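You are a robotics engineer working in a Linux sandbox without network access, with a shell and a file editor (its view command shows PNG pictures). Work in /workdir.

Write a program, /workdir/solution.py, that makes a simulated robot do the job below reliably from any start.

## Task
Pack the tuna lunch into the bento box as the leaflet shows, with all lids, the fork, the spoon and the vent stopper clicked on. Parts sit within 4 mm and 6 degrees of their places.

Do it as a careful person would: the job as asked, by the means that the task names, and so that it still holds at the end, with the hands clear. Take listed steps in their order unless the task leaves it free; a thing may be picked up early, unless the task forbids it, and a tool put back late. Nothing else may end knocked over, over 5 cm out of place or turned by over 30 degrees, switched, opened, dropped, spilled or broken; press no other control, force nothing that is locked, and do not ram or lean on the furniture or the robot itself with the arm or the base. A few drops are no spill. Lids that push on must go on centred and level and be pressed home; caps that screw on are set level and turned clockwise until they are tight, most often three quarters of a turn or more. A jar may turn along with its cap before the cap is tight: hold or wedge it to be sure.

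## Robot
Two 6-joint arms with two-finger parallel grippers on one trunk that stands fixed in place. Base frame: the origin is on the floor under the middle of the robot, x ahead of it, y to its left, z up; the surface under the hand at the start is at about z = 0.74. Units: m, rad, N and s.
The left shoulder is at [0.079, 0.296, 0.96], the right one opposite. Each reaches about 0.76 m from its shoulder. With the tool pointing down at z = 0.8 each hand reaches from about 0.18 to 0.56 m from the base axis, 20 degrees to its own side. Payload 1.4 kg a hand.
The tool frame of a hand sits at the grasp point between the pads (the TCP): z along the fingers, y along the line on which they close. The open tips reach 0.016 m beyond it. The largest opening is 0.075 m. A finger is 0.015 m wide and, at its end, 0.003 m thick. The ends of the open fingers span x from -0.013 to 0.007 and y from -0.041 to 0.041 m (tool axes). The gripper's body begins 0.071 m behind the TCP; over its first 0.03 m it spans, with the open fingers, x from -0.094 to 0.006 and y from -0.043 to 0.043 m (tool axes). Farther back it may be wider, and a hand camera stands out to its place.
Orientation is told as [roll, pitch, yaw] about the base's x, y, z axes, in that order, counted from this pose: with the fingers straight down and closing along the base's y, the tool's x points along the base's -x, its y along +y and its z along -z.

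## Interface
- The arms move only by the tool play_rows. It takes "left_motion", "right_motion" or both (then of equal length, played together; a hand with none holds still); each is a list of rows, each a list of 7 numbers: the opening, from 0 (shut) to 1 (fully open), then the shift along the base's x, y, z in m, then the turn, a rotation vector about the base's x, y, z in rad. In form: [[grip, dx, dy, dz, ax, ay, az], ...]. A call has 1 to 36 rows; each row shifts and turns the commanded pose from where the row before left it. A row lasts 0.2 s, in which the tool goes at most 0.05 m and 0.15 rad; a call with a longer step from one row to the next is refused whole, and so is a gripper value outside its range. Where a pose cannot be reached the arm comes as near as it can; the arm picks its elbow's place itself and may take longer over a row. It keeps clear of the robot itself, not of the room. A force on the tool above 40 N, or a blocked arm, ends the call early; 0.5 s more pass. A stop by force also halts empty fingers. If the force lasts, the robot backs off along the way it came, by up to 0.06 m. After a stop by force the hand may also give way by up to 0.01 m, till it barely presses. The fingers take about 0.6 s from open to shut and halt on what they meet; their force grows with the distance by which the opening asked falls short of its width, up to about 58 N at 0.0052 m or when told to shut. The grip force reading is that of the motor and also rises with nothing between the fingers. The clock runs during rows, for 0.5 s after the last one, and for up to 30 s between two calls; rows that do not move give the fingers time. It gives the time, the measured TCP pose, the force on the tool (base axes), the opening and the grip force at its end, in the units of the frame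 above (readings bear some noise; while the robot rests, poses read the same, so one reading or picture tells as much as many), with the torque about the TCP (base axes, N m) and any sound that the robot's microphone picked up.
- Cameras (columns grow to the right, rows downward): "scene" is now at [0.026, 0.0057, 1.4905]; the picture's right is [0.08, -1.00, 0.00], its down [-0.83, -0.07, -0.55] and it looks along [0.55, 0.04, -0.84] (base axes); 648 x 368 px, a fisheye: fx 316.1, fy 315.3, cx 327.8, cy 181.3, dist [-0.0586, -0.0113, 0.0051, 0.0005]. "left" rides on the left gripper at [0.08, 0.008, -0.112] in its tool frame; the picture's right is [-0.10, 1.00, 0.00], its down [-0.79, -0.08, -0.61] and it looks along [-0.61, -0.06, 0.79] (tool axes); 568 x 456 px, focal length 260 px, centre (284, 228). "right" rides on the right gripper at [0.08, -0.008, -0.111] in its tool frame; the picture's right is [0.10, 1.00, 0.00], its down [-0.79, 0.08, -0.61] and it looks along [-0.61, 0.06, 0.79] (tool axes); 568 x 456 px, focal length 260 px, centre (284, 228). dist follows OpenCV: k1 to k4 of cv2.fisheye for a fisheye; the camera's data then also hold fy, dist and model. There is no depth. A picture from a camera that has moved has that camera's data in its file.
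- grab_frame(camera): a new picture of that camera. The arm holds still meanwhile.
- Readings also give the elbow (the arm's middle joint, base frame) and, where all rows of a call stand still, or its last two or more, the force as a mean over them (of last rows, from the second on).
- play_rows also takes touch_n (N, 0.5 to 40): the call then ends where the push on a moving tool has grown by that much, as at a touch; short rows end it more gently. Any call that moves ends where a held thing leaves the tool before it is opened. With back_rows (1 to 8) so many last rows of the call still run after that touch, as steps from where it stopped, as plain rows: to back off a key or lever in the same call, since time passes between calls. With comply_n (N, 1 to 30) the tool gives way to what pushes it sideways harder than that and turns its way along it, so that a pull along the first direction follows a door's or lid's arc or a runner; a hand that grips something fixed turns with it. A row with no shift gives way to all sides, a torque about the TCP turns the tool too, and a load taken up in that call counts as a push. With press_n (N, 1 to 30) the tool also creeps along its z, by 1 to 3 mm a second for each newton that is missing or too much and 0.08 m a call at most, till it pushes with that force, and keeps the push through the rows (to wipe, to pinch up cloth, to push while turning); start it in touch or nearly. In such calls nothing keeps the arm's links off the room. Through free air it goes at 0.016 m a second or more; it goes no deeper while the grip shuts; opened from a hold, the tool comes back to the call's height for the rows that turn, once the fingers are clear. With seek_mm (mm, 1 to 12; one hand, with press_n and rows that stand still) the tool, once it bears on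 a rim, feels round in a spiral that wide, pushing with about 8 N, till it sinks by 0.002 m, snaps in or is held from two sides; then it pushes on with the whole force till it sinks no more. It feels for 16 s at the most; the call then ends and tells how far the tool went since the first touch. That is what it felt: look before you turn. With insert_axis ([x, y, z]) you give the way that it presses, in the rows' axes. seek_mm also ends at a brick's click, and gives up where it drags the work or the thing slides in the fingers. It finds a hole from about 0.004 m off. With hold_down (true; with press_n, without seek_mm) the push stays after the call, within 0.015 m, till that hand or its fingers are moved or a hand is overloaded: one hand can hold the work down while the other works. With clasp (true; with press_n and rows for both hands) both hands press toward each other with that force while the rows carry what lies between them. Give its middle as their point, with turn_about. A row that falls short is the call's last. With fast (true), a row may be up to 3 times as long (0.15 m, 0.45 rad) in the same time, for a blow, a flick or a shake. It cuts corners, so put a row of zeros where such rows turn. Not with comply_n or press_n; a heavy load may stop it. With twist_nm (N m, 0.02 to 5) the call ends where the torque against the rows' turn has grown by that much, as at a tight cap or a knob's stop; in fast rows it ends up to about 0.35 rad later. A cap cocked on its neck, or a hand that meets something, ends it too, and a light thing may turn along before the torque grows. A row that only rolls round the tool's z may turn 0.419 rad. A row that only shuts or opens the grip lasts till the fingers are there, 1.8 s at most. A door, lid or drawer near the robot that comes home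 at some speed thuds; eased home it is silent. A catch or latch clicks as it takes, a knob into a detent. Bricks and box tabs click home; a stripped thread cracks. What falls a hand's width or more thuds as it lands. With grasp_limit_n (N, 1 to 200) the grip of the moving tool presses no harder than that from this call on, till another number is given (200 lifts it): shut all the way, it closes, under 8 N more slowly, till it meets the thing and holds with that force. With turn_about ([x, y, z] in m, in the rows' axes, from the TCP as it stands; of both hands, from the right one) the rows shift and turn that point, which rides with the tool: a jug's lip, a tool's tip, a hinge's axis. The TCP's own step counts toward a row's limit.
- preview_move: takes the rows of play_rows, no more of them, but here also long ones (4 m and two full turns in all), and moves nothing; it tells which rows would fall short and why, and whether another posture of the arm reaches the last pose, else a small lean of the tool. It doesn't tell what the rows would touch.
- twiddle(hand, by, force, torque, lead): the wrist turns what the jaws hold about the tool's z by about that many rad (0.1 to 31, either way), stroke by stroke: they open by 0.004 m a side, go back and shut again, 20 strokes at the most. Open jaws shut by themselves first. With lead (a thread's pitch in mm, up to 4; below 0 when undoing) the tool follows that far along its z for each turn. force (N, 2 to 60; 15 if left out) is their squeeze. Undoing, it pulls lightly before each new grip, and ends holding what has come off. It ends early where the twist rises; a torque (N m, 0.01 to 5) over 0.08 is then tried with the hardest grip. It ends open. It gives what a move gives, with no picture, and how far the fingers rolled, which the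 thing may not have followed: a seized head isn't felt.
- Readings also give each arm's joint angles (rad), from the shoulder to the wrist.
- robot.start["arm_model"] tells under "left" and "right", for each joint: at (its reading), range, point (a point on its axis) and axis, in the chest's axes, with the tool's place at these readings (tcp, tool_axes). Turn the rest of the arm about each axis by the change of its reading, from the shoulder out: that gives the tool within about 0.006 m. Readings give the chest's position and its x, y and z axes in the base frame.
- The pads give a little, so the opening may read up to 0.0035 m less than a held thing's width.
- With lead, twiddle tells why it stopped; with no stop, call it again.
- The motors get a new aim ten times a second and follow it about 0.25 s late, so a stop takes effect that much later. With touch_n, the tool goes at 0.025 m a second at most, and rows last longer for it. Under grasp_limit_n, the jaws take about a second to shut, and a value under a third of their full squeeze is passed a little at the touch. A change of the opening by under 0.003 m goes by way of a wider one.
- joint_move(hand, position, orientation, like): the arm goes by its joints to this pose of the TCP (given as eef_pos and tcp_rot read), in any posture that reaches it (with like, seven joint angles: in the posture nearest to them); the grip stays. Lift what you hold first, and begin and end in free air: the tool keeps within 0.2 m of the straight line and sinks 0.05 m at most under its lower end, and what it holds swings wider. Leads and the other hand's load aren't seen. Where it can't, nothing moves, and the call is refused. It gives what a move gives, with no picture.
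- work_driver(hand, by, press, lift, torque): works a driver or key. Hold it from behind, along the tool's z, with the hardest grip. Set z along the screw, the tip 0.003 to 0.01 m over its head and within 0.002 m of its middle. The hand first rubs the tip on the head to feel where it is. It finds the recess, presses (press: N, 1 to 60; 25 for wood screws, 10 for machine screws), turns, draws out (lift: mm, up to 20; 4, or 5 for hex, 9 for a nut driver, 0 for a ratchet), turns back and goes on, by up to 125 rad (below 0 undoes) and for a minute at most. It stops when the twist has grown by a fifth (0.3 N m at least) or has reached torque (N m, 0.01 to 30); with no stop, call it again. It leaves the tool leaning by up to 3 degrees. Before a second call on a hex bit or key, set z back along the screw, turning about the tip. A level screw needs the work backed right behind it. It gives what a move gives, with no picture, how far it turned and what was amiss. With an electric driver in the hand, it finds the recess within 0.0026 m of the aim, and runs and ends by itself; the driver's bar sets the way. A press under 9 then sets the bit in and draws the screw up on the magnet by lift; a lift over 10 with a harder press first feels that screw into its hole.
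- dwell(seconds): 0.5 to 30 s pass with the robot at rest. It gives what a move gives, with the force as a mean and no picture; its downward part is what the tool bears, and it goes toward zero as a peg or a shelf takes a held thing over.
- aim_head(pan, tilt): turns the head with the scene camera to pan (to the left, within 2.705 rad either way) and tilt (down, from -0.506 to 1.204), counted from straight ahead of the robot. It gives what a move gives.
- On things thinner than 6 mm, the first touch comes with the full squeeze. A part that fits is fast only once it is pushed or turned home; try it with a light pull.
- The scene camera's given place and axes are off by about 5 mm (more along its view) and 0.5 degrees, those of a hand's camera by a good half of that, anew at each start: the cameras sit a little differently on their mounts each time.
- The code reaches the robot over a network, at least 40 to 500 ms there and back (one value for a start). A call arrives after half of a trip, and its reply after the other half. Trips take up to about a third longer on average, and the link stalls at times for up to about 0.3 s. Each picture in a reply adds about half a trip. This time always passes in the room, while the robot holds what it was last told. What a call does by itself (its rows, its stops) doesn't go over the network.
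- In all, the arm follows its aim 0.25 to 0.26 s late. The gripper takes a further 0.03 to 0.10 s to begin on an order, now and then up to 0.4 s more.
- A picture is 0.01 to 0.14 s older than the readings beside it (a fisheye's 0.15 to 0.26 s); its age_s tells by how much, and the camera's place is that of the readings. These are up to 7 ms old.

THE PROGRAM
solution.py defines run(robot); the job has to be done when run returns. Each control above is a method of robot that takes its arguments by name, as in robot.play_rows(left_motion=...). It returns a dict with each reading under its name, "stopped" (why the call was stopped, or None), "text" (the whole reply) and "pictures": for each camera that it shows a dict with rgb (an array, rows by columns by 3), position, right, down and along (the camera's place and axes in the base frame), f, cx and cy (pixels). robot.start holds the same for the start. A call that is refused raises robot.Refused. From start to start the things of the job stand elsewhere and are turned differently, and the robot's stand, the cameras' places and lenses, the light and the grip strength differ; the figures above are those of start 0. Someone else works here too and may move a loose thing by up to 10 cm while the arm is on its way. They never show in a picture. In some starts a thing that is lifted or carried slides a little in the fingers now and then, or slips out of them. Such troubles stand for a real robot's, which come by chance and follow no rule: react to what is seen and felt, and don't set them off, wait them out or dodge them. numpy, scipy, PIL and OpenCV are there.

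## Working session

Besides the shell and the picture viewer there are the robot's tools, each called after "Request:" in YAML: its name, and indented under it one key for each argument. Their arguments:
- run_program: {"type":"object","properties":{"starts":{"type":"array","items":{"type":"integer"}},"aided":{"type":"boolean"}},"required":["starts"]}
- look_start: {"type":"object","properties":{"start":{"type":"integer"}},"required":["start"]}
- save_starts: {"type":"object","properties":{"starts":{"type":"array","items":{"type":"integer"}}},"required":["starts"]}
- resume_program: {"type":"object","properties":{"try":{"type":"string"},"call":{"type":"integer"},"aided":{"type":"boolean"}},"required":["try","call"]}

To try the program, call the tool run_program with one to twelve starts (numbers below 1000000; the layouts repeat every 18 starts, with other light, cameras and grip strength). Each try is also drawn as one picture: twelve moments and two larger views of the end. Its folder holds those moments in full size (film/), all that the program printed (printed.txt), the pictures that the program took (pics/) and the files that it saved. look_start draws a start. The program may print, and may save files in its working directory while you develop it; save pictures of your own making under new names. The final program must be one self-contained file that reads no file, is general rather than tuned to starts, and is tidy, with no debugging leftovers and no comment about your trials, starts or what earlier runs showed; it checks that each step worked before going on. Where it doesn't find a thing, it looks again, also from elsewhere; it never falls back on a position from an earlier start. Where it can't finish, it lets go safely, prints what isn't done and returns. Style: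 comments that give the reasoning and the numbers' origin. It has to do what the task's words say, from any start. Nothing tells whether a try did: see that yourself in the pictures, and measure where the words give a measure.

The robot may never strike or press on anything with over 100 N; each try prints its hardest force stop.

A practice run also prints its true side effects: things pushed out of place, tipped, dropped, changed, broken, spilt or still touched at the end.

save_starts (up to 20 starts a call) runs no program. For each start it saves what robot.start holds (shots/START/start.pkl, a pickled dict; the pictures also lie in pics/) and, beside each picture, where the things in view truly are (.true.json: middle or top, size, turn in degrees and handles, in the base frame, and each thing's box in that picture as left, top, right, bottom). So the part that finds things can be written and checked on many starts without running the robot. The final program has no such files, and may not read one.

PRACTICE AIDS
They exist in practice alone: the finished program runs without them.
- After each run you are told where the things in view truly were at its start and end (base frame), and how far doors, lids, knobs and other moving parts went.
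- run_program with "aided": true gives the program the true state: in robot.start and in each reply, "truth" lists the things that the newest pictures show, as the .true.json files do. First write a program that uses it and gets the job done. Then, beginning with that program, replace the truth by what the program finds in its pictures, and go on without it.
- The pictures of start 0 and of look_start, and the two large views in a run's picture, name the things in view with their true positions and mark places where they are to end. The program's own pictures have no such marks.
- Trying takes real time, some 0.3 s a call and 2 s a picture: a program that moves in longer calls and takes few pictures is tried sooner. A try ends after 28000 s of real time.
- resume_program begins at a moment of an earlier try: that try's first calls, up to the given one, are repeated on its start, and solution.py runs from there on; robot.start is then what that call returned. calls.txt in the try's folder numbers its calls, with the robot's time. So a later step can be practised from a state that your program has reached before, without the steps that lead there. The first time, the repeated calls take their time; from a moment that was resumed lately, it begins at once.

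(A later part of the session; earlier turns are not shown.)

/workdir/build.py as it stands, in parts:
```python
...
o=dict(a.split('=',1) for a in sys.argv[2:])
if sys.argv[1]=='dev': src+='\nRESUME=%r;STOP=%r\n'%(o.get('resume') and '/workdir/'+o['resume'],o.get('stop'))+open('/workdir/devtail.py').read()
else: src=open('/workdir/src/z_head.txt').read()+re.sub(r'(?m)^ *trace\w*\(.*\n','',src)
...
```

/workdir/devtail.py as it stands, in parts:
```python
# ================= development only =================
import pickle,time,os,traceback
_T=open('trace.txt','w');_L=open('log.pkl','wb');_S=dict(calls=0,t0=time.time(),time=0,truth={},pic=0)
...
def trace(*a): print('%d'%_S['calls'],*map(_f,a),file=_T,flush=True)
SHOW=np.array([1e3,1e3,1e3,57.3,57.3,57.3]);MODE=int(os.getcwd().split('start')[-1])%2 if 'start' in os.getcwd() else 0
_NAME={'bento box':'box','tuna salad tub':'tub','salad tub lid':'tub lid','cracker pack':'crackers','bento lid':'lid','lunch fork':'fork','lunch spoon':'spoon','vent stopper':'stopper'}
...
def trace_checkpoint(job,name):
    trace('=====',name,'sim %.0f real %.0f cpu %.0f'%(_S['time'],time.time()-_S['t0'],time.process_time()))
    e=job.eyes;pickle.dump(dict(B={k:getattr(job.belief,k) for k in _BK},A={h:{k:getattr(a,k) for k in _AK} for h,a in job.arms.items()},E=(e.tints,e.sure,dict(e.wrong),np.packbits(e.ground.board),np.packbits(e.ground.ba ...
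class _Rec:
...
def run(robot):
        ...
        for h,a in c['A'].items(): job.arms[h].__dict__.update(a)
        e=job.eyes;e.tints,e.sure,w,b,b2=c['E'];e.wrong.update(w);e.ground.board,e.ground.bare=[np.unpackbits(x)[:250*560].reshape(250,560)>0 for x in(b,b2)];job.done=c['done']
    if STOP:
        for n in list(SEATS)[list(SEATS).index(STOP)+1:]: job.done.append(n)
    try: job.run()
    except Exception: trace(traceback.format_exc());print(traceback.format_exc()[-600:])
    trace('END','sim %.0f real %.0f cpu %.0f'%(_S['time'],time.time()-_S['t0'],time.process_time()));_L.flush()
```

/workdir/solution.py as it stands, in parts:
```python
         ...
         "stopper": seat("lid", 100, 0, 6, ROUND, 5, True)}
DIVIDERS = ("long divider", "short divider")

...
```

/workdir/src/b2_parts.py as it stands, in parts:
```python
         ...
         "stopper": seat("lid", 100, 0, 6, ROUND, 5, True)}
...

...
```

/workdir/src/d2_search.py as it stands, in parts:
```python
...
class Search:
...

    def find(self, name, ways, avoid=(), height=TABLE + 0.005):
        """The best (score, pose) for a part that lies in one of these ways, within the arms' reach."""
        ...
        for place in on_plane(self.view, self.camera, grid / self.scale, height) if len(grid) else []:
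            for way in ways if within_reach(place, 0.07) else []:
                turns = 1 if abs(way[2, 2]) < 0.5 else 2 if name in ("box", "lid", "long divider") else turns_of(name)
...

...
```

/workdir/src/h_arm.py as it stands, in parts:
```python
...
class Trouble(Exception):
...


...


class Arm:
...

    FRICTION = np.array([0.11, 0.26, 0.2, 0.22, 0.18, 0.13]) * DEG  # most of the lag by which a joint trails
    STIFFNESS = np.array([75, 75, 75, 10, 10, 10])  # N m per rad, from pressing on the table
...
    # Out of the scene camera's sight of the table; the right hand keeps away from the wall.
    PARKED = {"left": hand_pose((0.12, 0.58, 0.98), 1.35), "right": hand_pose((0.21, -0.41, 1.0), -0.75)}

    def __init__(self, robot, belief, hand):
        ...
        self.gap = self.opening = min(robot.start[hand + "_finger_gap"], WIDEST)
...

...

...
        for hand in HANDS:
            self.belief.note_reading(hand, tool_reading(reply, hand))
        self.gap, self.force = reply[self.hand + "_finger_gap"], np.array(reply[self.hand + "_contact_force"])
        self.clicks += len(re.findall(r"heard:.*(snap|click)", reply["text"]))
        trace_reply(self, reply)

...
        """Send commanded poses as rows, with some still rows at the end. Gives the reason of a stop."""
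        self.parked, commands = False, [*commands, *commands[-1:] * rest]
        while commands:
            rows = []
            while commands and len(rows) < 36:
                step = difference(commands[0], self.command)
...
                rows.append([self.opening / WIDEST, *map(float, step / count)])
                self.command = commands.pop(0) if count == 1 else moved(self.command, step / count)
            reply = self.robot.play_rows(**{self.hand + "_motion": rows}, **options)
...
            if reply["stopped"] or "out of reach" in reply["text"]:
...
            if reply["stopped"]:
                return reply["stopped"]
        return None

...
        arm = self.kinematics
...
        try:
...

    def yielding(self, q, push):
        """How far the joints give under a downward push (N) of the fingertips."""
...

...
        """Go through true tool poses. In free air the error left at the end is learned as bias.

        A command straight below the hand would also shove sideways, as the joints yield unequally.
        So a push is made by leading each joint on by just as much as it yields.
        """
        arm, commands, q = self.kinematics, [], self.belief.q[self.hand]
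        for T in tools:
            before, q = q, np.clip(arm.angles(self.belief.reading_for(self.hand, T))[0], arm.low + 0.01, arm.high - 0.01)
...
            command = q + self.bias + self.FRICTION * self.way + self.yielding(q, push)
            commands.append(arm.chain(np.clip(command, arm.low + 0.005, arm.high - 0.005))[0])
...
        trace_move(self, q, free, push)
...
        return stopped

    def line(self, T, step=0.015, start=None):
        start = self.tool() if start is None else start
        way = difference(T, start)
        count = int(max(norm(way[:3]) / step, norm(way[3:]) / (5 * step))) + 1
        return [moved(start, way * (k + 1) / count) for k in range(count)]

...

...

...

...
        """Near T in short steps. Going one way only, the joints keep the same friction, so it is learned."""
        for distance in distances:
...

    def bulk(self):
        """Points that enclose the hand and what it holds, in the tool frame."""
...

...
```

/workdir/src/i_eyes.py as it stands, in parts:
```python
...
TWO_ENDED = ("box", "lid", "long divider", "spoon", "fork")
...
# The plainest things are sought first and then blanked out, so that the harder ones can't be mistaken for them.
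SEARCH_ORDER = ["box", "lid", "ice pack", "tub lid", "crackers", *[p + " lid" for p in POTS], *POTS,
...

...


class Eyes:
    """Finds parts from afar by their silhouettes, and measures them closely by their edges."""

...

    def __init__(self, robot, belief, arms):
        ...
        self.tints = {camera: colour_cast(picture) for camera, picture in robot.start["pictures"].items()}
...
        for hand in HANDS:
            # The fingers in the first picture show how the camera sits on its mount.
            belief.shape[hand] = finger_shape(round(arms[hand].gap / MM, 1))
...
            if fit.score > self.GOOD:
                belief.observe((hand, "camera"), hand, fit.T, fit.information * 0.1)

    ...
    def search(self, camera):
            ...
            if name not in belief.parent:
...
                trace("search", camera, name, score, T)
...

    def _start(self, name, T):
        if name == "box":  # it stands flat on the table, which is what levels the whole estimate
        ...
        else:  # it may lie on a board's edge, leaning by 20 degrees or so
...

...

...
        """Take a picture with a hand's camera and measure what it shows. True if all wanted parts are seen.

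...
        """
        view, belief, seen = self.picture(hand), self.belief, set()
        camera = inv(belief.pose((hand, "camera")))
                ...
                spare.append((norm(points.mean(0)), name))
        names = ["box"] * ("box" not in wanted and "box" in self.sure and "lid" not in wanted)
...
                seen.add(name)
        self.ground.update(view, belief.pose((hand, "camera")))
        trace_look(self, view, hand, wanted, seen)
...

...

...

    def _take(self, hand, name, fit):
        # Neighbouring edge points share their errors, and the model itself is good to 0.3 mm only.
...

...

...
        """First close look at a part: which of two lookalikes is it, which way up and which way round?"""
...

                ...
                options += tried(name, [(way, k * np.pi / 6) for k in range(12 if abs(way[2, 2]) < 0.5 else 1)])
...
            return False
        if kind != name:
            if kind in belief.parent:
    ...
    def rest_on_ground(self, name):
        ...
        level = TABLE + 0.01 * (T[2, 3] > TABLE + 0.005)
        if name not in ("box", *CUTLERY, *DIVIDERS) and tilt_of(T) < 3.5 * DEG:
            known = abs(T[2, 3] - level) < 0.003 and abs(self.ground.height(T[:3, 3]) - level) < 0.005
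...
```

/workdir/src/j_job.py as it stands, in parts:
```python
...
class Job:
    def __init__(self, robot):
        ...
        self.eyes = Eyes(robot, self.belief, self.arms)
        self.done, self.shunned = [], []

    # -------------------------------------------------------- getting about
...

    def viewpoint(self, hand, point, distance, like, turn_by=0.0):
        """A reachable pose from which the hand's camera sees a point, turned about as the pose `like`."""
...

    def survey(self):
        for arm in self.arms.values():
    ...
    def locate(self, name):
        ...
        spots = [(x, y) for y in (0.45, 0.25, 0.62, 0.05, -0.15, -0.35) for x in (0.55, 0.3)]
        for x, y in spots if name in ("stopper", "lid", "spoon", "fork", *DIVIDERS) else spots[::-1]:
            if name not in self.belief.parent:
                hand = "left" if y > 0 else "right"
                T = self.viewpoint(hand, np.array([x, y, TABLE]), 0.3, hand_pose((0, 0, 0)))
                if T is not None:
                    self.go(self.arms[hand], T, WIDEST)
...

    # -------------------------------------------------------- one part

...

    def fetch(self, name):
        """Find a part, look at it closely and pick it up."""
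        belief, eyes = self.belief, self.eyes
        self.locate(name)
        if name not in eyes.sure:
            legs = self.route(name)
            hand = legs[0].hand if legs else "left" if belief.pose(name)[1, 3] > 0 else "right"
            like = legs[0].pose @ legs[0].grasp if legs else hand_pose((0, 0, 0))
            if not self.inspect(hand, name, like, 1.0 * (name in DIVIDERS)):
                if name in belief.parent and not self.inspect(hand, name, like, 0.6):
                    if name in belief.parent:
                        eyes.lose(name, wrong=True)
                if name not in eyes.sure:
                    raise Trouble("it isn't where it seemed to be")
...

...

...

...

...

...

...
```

```bash
cd /workdir && python - <<'E'
p='src/h_arm.py';s=open(p).read()
a=s.index('    def _play(');b=s.index('    def yielding')
s=s[:a]+'''    def _note(self, reply):
        for hand in HANDS:
            self.belief.note_reading(hand, tool_reading(reply, hand))
        self.gap, self.force = reply[self.hand + "_finger_gap"], np.array(reply[self.hand + "_contact_force"])
        self.clicks += len(re.findall(r"heard:.*(snap|click)", reply["text"]))
        trace_reply(self, reply)

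    def _play(self, commands, rest=2, stride=0.045, **options):
        """Send commanded poses as rows, with some still rows at the end. Gives the reason of a stop."""
        self.parked, commands = False, [*commands, *commands[-1:] * rest]
        while commands:
            rows = []
            while commands and len(rows) < 36:
                step = difference(commands[0], self.command)
                count = int(max(norm(step[:3]) / stride, norm(step[3:]) / 0.14)) + 1
                rows.append([self.opening / WIDEST, *map(float, step / count)])
                self.command = commands.pop(0) if count == 1 else moved(self.command, step / count)
            reply = self.robot.play_rows(**{self.hand + "_motion": rows}, **options)
            self._note(reply)
            if reply["stopped"] or "out of reach" in reply["text"]:
                self._regain_command(reply)
            if self.held and ("left the tool" in (reply["stopped"] or "")
                              or self.gap < self.held_gap - min(0.004, 0.6 * self.held_gap)):
                raise Slipped("it slipped out of the fingers")
            if reply["stopped"]:
                return reply["stopped"]
        return None

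    def _regain_command(self, reply):
        """After a stop the robot's commanded pose is unknown; a move by the joints to where the arm is sets it."""
        arm = self.kinematics
        self.command = arm.chain(np.clip(self.belief.q[self.hand] + self.bias, arm.low + 0.01, arm.high - 0.01))[0]
        try:
            self._note(self.robot.joint_move(
                hand=self.hand, position=self.command[:3, 3].tolist(), like=list(reply[self.hand + "_joint angles"]),
                orientation=Rotation.from_matrix(self.command[:3, :3] @ FINGERS_DOWN).as_euler("xyz").tolist()))
        except self.robot.Refused as refusal:
            trace("REFUSED", str(refusal))
            self.command = tool_reading(reply, self.hand)

'''+s[b:]
s=s.replace('''    """A step didn't go as planned; the part in hand is secured and tried again."""
''','''    """A step didn't go as planned, and is tried again."""


class Slipped(Trouble):
    """The part in hand has fallen."""
''')
s=s.replace("[0.1, 0.2, 0.15, 0.17, 0.2, 0.14]) * DEG  # about 0.6 of the lag seen on reversing","[0.11, 0.26, 0.2, 0.22, 0.18, 0.13]) * DEG  # most of the lag by which a joint trails")
a=s.index('    def follow(');b=s.index('    def bulk')
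s=s[:a]+'''    def follow(self, tools, free=True, push=0.0, **options):
        """Go through true tool poses. In free air the error left at the end is learned as bias.

        A command straight below the hand would also shove sideways, as the joints yield unequally.
        So a push is made by leading each joint on by just as much as it yields.
        """
        arm, commands, q = self.kinematics, [], self.belief.q[self.hand]
        for T in tools:
            before, q = q, np.clip(arm.angles(self.belief.reading_for(self.hand, T))[0], arm.low + 0.01, arm.high - 0.01)
            self.way = np.clip(self.way + (q - before) / (0.2 * DEG), -1, 1)
            command = q + self.bias + self.FRICTION * self.way + self.yielding(q, push)
            commands.append(arm.chain(np.clip(command, arm.low + 0.005, arm.high - 0.005))[0])
        stopped = self._play(commands, **options)
        trace_move(self, q, free, push)
        if free and not stopped and self.force[2] < self.TOUCH:
            # Small errors are half scatter, so they are learned by half only.
            error = q - self.belief.q[self.hand]
            self.bias = np.clip(self.bias + error * (0.5 + 0.4 * ramp(np.abs(error), 0.2 * DEG, 0.6 * DEG)), -0.1, 0.1)
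        return stopped

    def line(self, T, step=0.015, start=None):
        start = self.tool() if start is None else start
        way = difference(T, start)
        count = int(max(norm(way[:3]) / step, norm(way[3:]) / (5 * step))) + 1
        return [moved(start, way * (k + 1) / count) for k in range(count)]

    def glide(self, T, **options):
        return self.follow(self.line(T, 0.012), **options)

    def nudge(self, T, **options):
        """A short, slow move."""
        return self.follow([T], **{"rest": 1, "stride": 0.005, **options})

    def aside(self, T, way=UP):
        """How far the hand is from the line through T along `way`."""
        miss = (self.tool() - T)[:3, 3]
        return norm(miss - way * (miss @ way))

    def creep(self, T, distances, way=UP, within=0.7 * MM):
        """Near T in short steps. Going one way only, the joints keep the same friction, so it is learned."""
        for distance in distances:
            self.nudge(shifted(T, way * distance))
        for _ in range(3):
            if self.aside(T, way) > within and self.force @ way < self.TOUCH:
                self.nudge(shifted(T, way * distances[-1]))

    def feel(self, T, way=UP, near=1.2 * MM):
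        """Go on to T where something may be in the way; gives how far the hand stays short of it.

        Friction alone can hold the hand back by 8 mm, so the command is led on until a force shows.
        """
        lead = 0.0
        while True:
            stopped = self.nudge(shifted(T, -way * lead), free=False)
            short = (self.tool() - T)[:3, 3] @ way
            if stopped or short < near or self.force @ way > self.TOUCH or lead + short > 0.016:
                return short
            lead += np.clip(short, 0.003, 0.005)

    def set_fingers(self, opening, force=None):
        self.opening = min(opening, WIDEST)
        self._play([self.command], 1, **({"grasp_limit_n": force} if force else {}))

'''+s[b:]
s=s.replace('''    # Out of the scene''','''    TOUCH = 4.0  # N; in free air the upward force reads within 3 N of zero
    # Out of the scene''')
s=s.replace("self.held, self.held_gap, self.parked, self.clicks = None, 0.0, False, 0","self.held, self.held_gap, self.parked, self.clicks, self.force = None, 0.0, False, 0, np.zeros(3)")
open(p,'w').write(s)

p='src/i_eyes.py';s=open(p).read()
s=s.replace('''# The plainest''','''# The edges of a spoon fit a fork's thin tines fairly well, and those of a pot fit a lid, but not the reverse.
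HEAD_START = {"fork": 6, **{p + " lid": 4 for p in POTS}}
# The plainest''')
s=s.replace("        self.sure, self.wrong = set(), collections.defaultdict(list)\n","        self.sure, self.wrong, self.views = set(), collections.defaultdict(list), {}\n")
s=s.replace('''            fit = Fit(View(robot.start["pictures"][hand], self.tints[hand]), belief.shape[hand],
                      *belief.covariance((hand, "camera"), hand))
''','''            self.views[hand] = View(robot.start["pictures"][hand], self.tints[hand])
            fit = Fit(self.views[hand], belief.shape[hand], *belief.covariance((hand, "camera"), hand))
''')
s=s.replace('''score, T = search.find(name, stances(name)[:1], self.wrong[name])''','''score, T = search.find(name, stances(name)[:1], self.wrong[name], TABLE + (0.014 if name in CUTLERY else 0.005))''')
s=s.replace('''            tilt = 0.04 if name in ("lid", "spoon", "fork") else 0.17
            self.belief.put(name, SHAPES[name], T, leeway(name, [0.01, 0.01, 0.006], tilt, 0.1))''','''            tilt = 0.04 if name in ("lid", *CUTLERY) else 0.17
            self.belief.put(name, SHAPES[name], T, leeway(name, [0.01, 0.01, 0.007], tilt, 0.1))''')
s=s.replace('''    def look(self, hand, *wanted):
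        """Take a picture with a hand's camera and measure what it shows. True if all wanted parts are seen."""
''','''    def look(self, hand, *wanted, margin=8):
        """Take a picture with a hand's camera and measure what it shows. True if all wanted parts are seen.

        `margin` is the lead over its rivals that a part's first fit needs in order to be believed.
        """
''')
s=s.replace('''        names = ["box"] * ("box" not in wanted and "box" in self.sure and "lid" not in wanted)
        for name in [*names, *wanted, *[name for _, name in sorted(spare)[:3]]]:
            if name in belief.parent:
                if self._track(view, hand, name, name in wanted) if name in self.sure else self._identify(view, hand, name):
                    seen.add(name)
''','''        names = ["box"] * ("box" not in wanted and "box" in self.sure and "lid" not in wanted)
        for name in [*names, *wanted, *[name for _, name in sorted(spare)[:2]]]:
            if name in self.sure:
                seen |= {name} if self._track(view, hand, name, name in wanted) else set()
            elif name in belief.parent and self._identify(view, hand, name, margin if name in wanted else 15):
                seen.add(name)
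''')
s=s.replace('''    def _take(self''','''    def shown(self, hand, tool, name):
        """The length of a part's edges that the hand's camera would see from a pose."""
        belief, held = self.belief, self.arms[hand].held
        to_camera = inv(belief.pose((hand, "camera"))) @ belief.pose(hand)
        hiders = [(SHAPES[n], to_camera @ inv(belief.pose(hand) if n == held else tool) @ belief.pose(n))
                  for n in belief.parent if n != name] + self._hiders(hand)[-1:]
        edges = visible_edges(self.views[hand], SHAPES[name], to_camera @ inv(tool) @ belief.pose(name), hiders)
        return edges["weight"].sum() * 3 * MM

    def _take(self''')
s=s.replace("    def _identify(self, view, hand, name):","    def _identify(self, view, hand, name, margin):")
a=s.index("        kind, T, fit = max(options");b=s.index("        if kind != name:")
s=s[:a]+'''        options.sort(key=lambda o: -o[2].merit - HEAD_START.get(o[0], 0))
        kind, T, fit = options[0]
        rivals = [o[2].merit + HEAD_START.get(o[0], 0) for o in options
                  if o[0] != kind or not alike(kind, o[2].T, fit.T, 0.5)]
        trace("identify", name, [(o[0][-4:], round(o[1][2, 2]), round(o[2].score, 2), round(o[2].merit)) for o in options])
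        if fit.score < self.GOOD + 0.08 or fit.merit + HEAD_START.get(kind, 0) < max(rivals, default=-99) + margin:
            return False
'''+s[b:]
s=s.replace('if name not in ("box", "spoon", "fork", *DIVIDERS) and','if name not in ("box", *CUTLERY, *DIVIDERS) and')
s=s.replace('''class Eyes:''','''def alike(name, A, B, angle):
    """Whether two poses of a part are turned the same way, as far as its symmetry lets that be told."""
    turns, R = turns_of(name), A[:3, :3].T @ B[:3, :3]
    return tilt_of(R) < angle and (turns == ROUND or abs(wrap(yaw_of(R) * turns)) < angle * turns)


class Eyes:''')
open(p,'w').write(s)
p='src/b2_parts.py';s=open(p).read()
s=s.replace('DIVIDERS = ("long divider", "short divider")','DIVIDERS, CUTLERY = ("long divider", "short divider"), ("spoon", "fork")')
open(p,'w').write(s)
E
```

```text
(no output)
```

```bash
cd /workdir && python - <<'E'
p='src/j_job.py';s=open(p).read()
s=s.replace("        self.done, self.shunned = [], []\n","        self.done, self.shunned, self.clicked, self.pressed = [], [], set(), set()\n")
a=s.index("    def viewpoint(");b=s.index("    def survey(")
s=s[:a]+'''    def viewpoint(self, hand, point, distance, turn_by=0.0):
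        """A reachable pose from which the hand's camera sees a point, about `turn_by` off the arm's own direction."""
        arm = self.arms[hand]
        ahead = apply(self.belief.mount[hand], unit(np.array([0, -0.3, 1])) * distance)  # clear of the fingers
        toward = point - arm.kinematics.foot
        choices = np.array(list(itertools.product(np.arange(-120, 121, 10) * DEG, np.arange(-20, 61, 10) * DEG, (1, 1.2, 1.5))))
        tools = np.array([hand_pose(point, np.arctan2(toward[1], toward[0]) + yaw, lean) @ flat(*-ahead * scale)
                          for yaw, lean, scale in choices])
        bulk = arm.bulk() @ tools[:, :3, :3].transpose(0, 2, 1) + tools[:, None, :3, 3]
        rise = np.maximum(self.floor(arm) - bulk[..., 2].min(1), 0)[:, None] * UP
        tools[:, :3, 3] += rise
        room = self.belief.reach(hand, tools)[1]
        cost = (np.abs(choices - [turn_by, 0, 1]) @ [1, 1, 2.4]) + np.exp(-room / 0.1) + 5 * rise[:, 2]
        cost[(room < 0.06) | (robot_clearance(bulk + rise[:, None]).min(1) < 0.025)] = np.inf
        return tools[np.argmin(cost)] if np.isfinite(cost.min()) else None

    def nearest_hand(self, point):
        return "left" if point[1] > 0 else "right"

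    def inspect(self, name, turn_by=0.0, hand=None, **options):
        """Go to where a part can be seen well, and measure it."""
        shape = SHAPES[name]
        middle = apply(self.belief.pose(name), shape.middle)
        arm = self.arms[hand or self.nearest_hand(middle)]
        T = self.viewpoint(arm.hand, middle, 0.18 + 0.5 * shape.radius, turn_by)
        if T is None:
            return False
        self.go(arm, T, None if arm.held else WIDEST)
        return self.eyes.look(arm.hand, name, **options)

    def examine(self, name):
        """Look at a part from one side after another until it is made out."""
        for turn_by, margin in ((0.0, 8), (0.9, 5), (-0.9, 2)):
            if name in self.belief.parent and self.inspect(name, turn_by, margin=margin):
                return True
        return False

'''+s[b:]
s=s.replace('''                hand = "left" if y > 0 else "right"
                T = self.viewpoint(hand, np.array([x, y, TABLE]), 0.3, hand_pose((0, 0, 0)))
''','''                hand = self.nearest_hand((x, y))
                T = self.viewpoint(hand, np.array([x, y, TABLE]), 0.3)
''').replace('("stopper", "lid", "spoon", "fork", *DIVIDERS)','("stopper", "lid", *CUTLERY, *DIVIDERS)')
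a=s.index("        for hand in HANDS:\n            arm = self.arms[hand]\n            toward");b=s.index("    # -------------------------------------------------------- one part")
s=s[:a]+'''        for hand, turn_by in itertools.product(HANDS, (0.0, -1.1, 1.1)):
            if not self.inspect("box", turn_by, hand):
                self.refind_box()
                self.inspect("box", turn_by, hand)
        if "box" not in self.eyes.sure:
            raise Trouble("the box can't be made out")

    def refind_box(self):
        """The box isn't where it was. What is in it or on it has gone with it."""
        for arm in self.arms.values():
            self.park(arm)
        self.eyes.search_box()

'''+s[b:]
a=s.index("    def fetch(");b=s.index("    def way_in(")
s=s[:a]+'''    def fetch(self, name):
        """Find a part, look at it closely and pick it up."""
        belief, eyes = self.belief, self.eyes
        self.locate(name)
        if name not in eyes.sure and not self.examine(name):
            if name in belief.parent:
                eyes.lose(name, wrong=True)
            raise Trouble("it isn't where it seemed to be")
        for _ in range(4):
            legs = self.route(name)
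            if not legs:
                # One picture leaves the distance, and so the height, in doubt.
                if not (self.inspect(name, 1.0) | self.inspect(name, -1.0)):
                    eyes.lose(name)
                    raise Trouble("it has gone from its place")
                legs = self.route(name)
            if not legs:
                eyes.lose(name)
                raise Trouble("no way was found to take it to its place")
            leg, planned = legs[0], belief.pose(name)
            arm, grasp = self.arms[leg.hand], inv(planned) @ leg.pose @ leg.grasp
            self.go(arm, self.before_grasp(name, planned @ grasp), leg.opening)
            if not eyes.look(leg.hand, name):
                eyes.lose(name)
                raise Trouble("it has gone from its place")
            if norm(difference(belief.pose(name), planned) * [1, 1, 1, 0.05, 0.05, 0.05]) < 0.005:
                break
        tool = belief.pose(name) @ grasp
        self.shunned.append((leg.hand, tool, 0.7))
        way, depth = self.way_in(name, tool)
        arm.creep(tool, depth + np.array([0.009, 0.004]), way, 1.2 * MM)
        # Only 6 mm at first, so that fingers which land on the part press it lightly.
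        for left in sorted({max(depth - 0.006, 0), 0}, reverse=True):
            if arm.feel(shifted(tool, way * left), way, 0.0012 + 0.002 * (left > 0)) > 0.0035:
                raise Trouble("the fingers met something")
        trace("at grasp", difference(arm.tool(), tool) * SHOW)
        self.take(arm, name)
        self.shunned.pop()
        self.pressed.discard(name)

'''+s[b:]
s=s.replace('''            self.eyes.sure.discard(name)
            raise Trouble("the fingers didn't close on it properly")''','''            self.eyes.lose(name)
            arm.set_fingers(arm.gap + 0.012)
            raise Trouble("the fingers didn't close on it properly")''')
s=s.replace("        arm.glide(shifted(arm.tool(), away * 0.04), 0.01)\n","        arm.glide(shifted(arm.tool(), away * 0.04))\n")
a=s.index("        arm.creep(tool, (0.012,))\n        for lower");b=s.index("        self.let_go(arm, leg.opening)\n        if tilt_of")
s=s[:a]+'''        arm.creep(tool, (0.012,), within=0.002)
        arm.feel(shifted(tool, -UP * 0.012))  # the map may have taken the table for a board
        arm.nudge(arm.tool(), free=False)
'''+s[b:]
a=s.index("    def seat(");b=s.index("    def press(")
s=s[:a]+'''    def in_seat(self, name):
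        """Whether a part is seen to sit in its place, by stricter measures than the task's 4 mm and 6 degrees."""
        if name not in self.eyes.sure or SEATS[name].base not in self.belief.parent:
            return False
        offset, seat = self.offset(name), SEATS[name]
        # A lid that rides on the rim with one side leans by its skirt's height over its width.
        lean = 0.55 * seat.entry / (SHAPES[name].high - SHAPES[name].low)[:2].max() + 0.3 * DEG
        return (norm(offset[:2]) < 0.003 and abs(offset[2]) < 0.003 and abs(offset[5]) < 4 * DEG
                and norm(offset[3:5]) < (min(lean, 5 * DEG) if seat.clicks else 4.5 * DEG))

    def sight(self, arm, tool, name, rank):
        """Measure what a held lid is to cover from a little way off, since the lid hides it from above."""
        options, size = [], SHAPES[arm.held].radius
        for angle, distance in itertools.product(np.arange(12) * np.pi / 6, (0.6 * size + 0.02, size + 0.045)):
            T = shifted(tool, distance * np.array([np.cos(angle), np.sin(angle), 0]))
            if self.belief.reach(arm.hand, T)[1] > 0.05 and robot_clearance(apply(T, arm.bulk())).min() > 0.012:
                options.append((self.eyes.shown(arm.hand, T, name) * (1 - 2 * distance), T))
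        for _, T in sorted(options, key=lambda o: -o[0])[3 * rank::2][:2]:
            self.go(arm, T)
            if self.eyes.look(arm.hand, name):
                return True
        return not options

    def seat(self, arm, leg):
        """Bring the held part over its seat, feel it in past each of its guides, and let go."""
        name, belief, eyes = arm.held, self.belief, self.eyes
        seat, planned, clicks = SEATS[name], self.in_hand(arm), arm.clicks
        at = inv(belief.pose(seat.base)) @ leg.pose
        rim = max(TABLE + SHAPES["box"].high[2] - leg.pose[2, 3], seat.entry)
        covers, aside = name.endswith("lid"), np.zeros(2)

        def tool_at(height):
            return belief.pose(seat.base) @ at @ flat(*aside, height) @ inv(self.in_hand(arm))

        def height():
            return self.offset(name)[2]

        def aim():
            belief.loosen(name, leeway(name, 0.0007, 0.015, 0.005))
            if not eyes.look(arm.hand, name, *[seat.base] * (not covers)):
                self.refind_box()
                raise Trouble("it or its seat can't be seen")
            trace("aimed", self.offset(name) * SHOW)
            if norm(difference(self.in_hand(arm), planned) * [1, 1, 1, 0.05, 0.05, 0.05]) > 0.006:
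                raise Trouble("it has slid in the fingers")

        def goes_in():
            for guide in (rim, seat.entry) if name in DIVIDERS else (seat.entry,):
                if height() > guide - 0.002:
                    arm.creep(tool_at(guide), [d for d in (0.012, 0.007) if guide + d < height()] + [0.003])
                    trace("creep", self.offset(name) * SHOW)
                    short = arm.feel(tool_at(guide - 0.005), near=0.002)
                    trace("probe", guide * 1000, self.offset(name) * SHOW, arm.force)
                    if short > 0.003 and arm.clicks == clicks:
                        return False
            while arm.clicks == clicks and height() > leg.short + 0.001:
                goal = max(height() - 0.012, leg.short - 0.001)
                short = arm.feel(tool_at(goal), near=0.002)
                trace("down", goal * 1000, self.offset(name) * SHOW, arm.force)
                if short > 0.002 or goal < leg.short:
                    break
            if seat.clicks and arm.clicks == clicks and height() < 0.004:
                self.push_home(arm, tool_at(height() - 0.001), (6, 10))
            return arm.clicks > clicks or height() < leg.short + 0.003

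        for attempt in range(12):
            if attempt % 4 == 0:
                belief.loosen("box", leeway("box", [0.0007, 0.0007, 0], 0, 0.003))
                if covers and not self.sight(arm, tool_at(rim + 0.026), seat.base, attempt // 4):
                    self.refind_box()
                    raise Trouble("what it goes on can't be seen")
                self.go(arm, tool_at(rim + 0.02))
                aim()
            # Each further try is made at the next point of a sunflower pattern round the aim.
            aside = 0.0007 * np.sqrt(attempt) * np.array([np.cos(2.4 * attempt), np.sin(2.4 * attempt)])
            if attempt % 4 or rim > seat.entry + 0.005:
                arm.glide(tool_at((seat.entry if height() < rim - 0.002 or name not in DIVIDERS else rim) + 0.016))
                aim()
            if goes_in():
                break
        else:
            arm.glide(tool_at(rim + 0.02))
            raise Trouble("it won't go in")
        arm.nudge(arm.tool(), free=False)
        self.let_go(arm, leg.opening, seat.base)
        self.verify(arm, name, arm.clicks > clicks)

    def verify(self, arm, name, clicked):
        """See where a part has come to rest. Only a part that is centred and level can click."""
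        belief, seat = self.belief, SEATS[name]
        belief.loosen("box", leeway("box", [0.001, 0.001, 0], 0, 0.005))
        if clicked:
            self.clicked.add(name)
            T = inv(belief.pose(seat.base)) @ belief.pose(name)
            T = seat.pose @ flat(yaw=yaw_of(inv(seat.pose) @ T) - self.offset(name)[5])
            belief.put(name, SHAPES[name], T, leeway(name, 0.0003, 0.002, 0.002), seat.base)
        else:
            belief.loosen(name, leeway(name, [0.001, 0.001, 0.003], 0.02, 0.01))
        seen = self.eyes.look(arm.hand, name)
        for turn_by in (0.0, 0.9):
            if not clicked and not (seen and self.in_seat(name)):
                belief.loosen(name, leeway(name, 0.002, 0.03, 0.02))
                seen = self.inspect(name, turn_by, arm.hand)
        trace("seated", name, clicked, seen, self.in_seat(name), self.offset(name) * SHOW)
        trace_truth(name)
        if not clicked and not seen:
            self.eyes.lose(name)
            raise Trouble("it can't be seen in its place")

    def push_home(self, arm, tool, pushes):
        """Push ever harder (N) until a click is heard."""
        clicks = arm.clicks
        for push in pushes:
            stopped = arm.follow([tool], free=False, push=push)
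            trace("pushed", push, arm.clicks - clicks, difference(arm.tool(), tool) * SHOW, arm.force)
            if stopped or arm.clicks > clicks:
                break

'''+s[b:]
a=s.index('        trace("press", name')
s=s[:a]+'''        trace("press", name, hand, cost, T)
        self.go(arm, shifted(T, UP * 0.03), 0.04)
        if not self.eyes.look(hand, name):
            self.refind_box()
            raise Trouble("it can't be seen in its place")
        arm.set_fingers(0.0)
        T, clicks = shifted(relative, apply(belief.pose(name), top)), arm.clicks
        arm.creep(T, (0.012, 0.005), within=0.001)
        arm.feel(shifted(T, -UP * 0.004))
        if arm.clicks == clicks:
            self.push_home(arm, shifted(T, -UP * 0.002), range(10, 37, 5))
        arm.nudge(arm.tool(), free=False, stride=0.02)
        arm.glide(shifted(T, UP * 0.02))
        arm.opening = 0.05
        arm.glide(shifted(T, UP * 0.04))
        self.pressed.add(name)
        self.verify(arm, name, arm.clicks > clicks)

    def holder(self):
        return next((arm for arm in self.arms.values() if arm.held), None)

    def step(self, name):
        """Do the next thing that a part needs."""
        holder = self.holder()
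        if not holder:
            return self.press(name) if self.in_seat(name) and name not in self.pressed else self.fetch(name)
        legs = self.route(name)
        if not legs:
            raise Trouble("no way was found to go on")
        if legs[0].kind == SEAT:
            self.seat(holder, legs[0])
        elif legs[0].kind == PUT_DOWN:
            self.put_down(holder, legs[0])
        else:
            self.hand_over(holder, legs[0], legs[1])

    def pack(self, name):
        """Work on a part until it sits in its place. False if that doesn't come about."""
        self.shunned, troubles = [], 0
        for _ in range(24):
            if name in self.clicked or not SEATS[name].clicks and not self.holder() and self.in_seat(name):
                return True
            try:
                self.step(name)
            except Trouble as trouble:
                print(f"{name}: {trouble}")
                trace("TROUBLE", name, str(trouble))
                if isinstance(trouble, Slipped):
                    arm = self.holder()
                    arm.held = None
                    self.belief.attach(name, None)
                    trace("fell from", self.belief.pose(name))
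                    point = np.r_[self.belief.pose(name)[:2, 3], TABLE + 0.02]
                    self.eyes.lose(name)
                    for turn_by in (0, 1.0, -1.0):
                        self.go(arm, self.viewpoint(arm.hand, point, 0.27, turn_by), WIDEST)
                        self.eyes.look(arm.hand)
                    trace_truth(name)
                    trace_checkpoint(self, "fallen " + name)
                troubles += 1
                if troubles > 3:
                    break
        return False

    def run(self):
        if "box" not in self.eyes.sure:
            self.calibrate()
        for name in SEATS:
            if name not in self.done:
                trace_checkpoint(self, name)
                if not self.pack(name):
                    trace("FAILED", name)
                    if self.holder() or name in DIVIDERS:
                        return
                self.done.append(name)
        for arm in self.arms.values():
            self.park(arm)


def run(robot):
    Job(robot).run()
'''
s=s.replace('(name in ("spoon", "fork"))','(name in CUTLERY)')
open(p,'w').write(s)

p='src/i_eyes.py';s=open(p).read()
s=s.replace('''    def _start(self''','''    def search_box(self):
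        """Find the box anew in the head camera's picture, near where it was; by its lid, once that is on."""
        view, belief = self.picture("scene"), self.belief
        name = "lid" if belief.parent.get("lid") == "box" else "box"
        before = belief.pose(name)
        score, T = Search(view, belief.pose(("scene", "camera"))).find(name, [np.eye(4)], height=before[2, 3], near=before)
        trace("search_box", score, T, before)
        if score > 0.1:
            T = T @ flat(yaw=np.pi * (abs(wrap(yaw_of(T) - yaw_of(before))) > np.pi / 2))
            self._start("box", T @ inv(before) @ belief.pose("box"))

    def _start(self''')
open(p,'w').write(s)
p='src/d2_search.py';s=open(p).read()
s=s.replace("def find(self, name, ways, avoid=(), height=TABLE + 0.005):","def find(self, name, ways, avoid=(), height=TABLE + 0.005, near=None):")
s=s.replace("            for way in ways if within_reach(place, 0.07) else []:","            for way in ways if within_reach(place, 0.07) and (near is None or norm(place - near[:3, 3]) < 0.2) else []:")
open(p,'w').write(s)
p='devtail.py';s=open(p).read()
s=s.replace(";MODE=int(os.getcwd().split('start')[-1])%2 if 'start' in os.getcwd() else 0","")
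s=s.replace("done=job.done,","done=job.done,clicked=job.clicked,").replace("job.done=c['done']","job.done=c['done'];job.clicked=c.get('clicked',set())")
s=s.replace("time.process_time()));_L.flush()","time.process_time()),'MB',resource.getrusage(0).ru_maxrss//1024);_L.flush()").replace("import pickle,time,os,traceback","import pickle,time,os,traceback,resource")
s=s.replace("    try: job.run()","    global print;print=lambda *a,**k:__builtins__['print'](*a,**k) if k and isinstance(__builtins__,dict) else __import__('builtins').print(*a,**k) if k else None\n    try: job.run()").replace(";print(traceback.format_exc()[-600:])",";print(traceback.format_exc()[-300:],flush=True)")
open(p,'w').write(s)
E
python build.py dev && python -m pyflakes solution.py 2>/dev/null | head; free -m | head -2; nproc
```

```text
               total        used        free      shared  buff/cache   available
Mem:            3984         240        3837          13          62        3744
2
```

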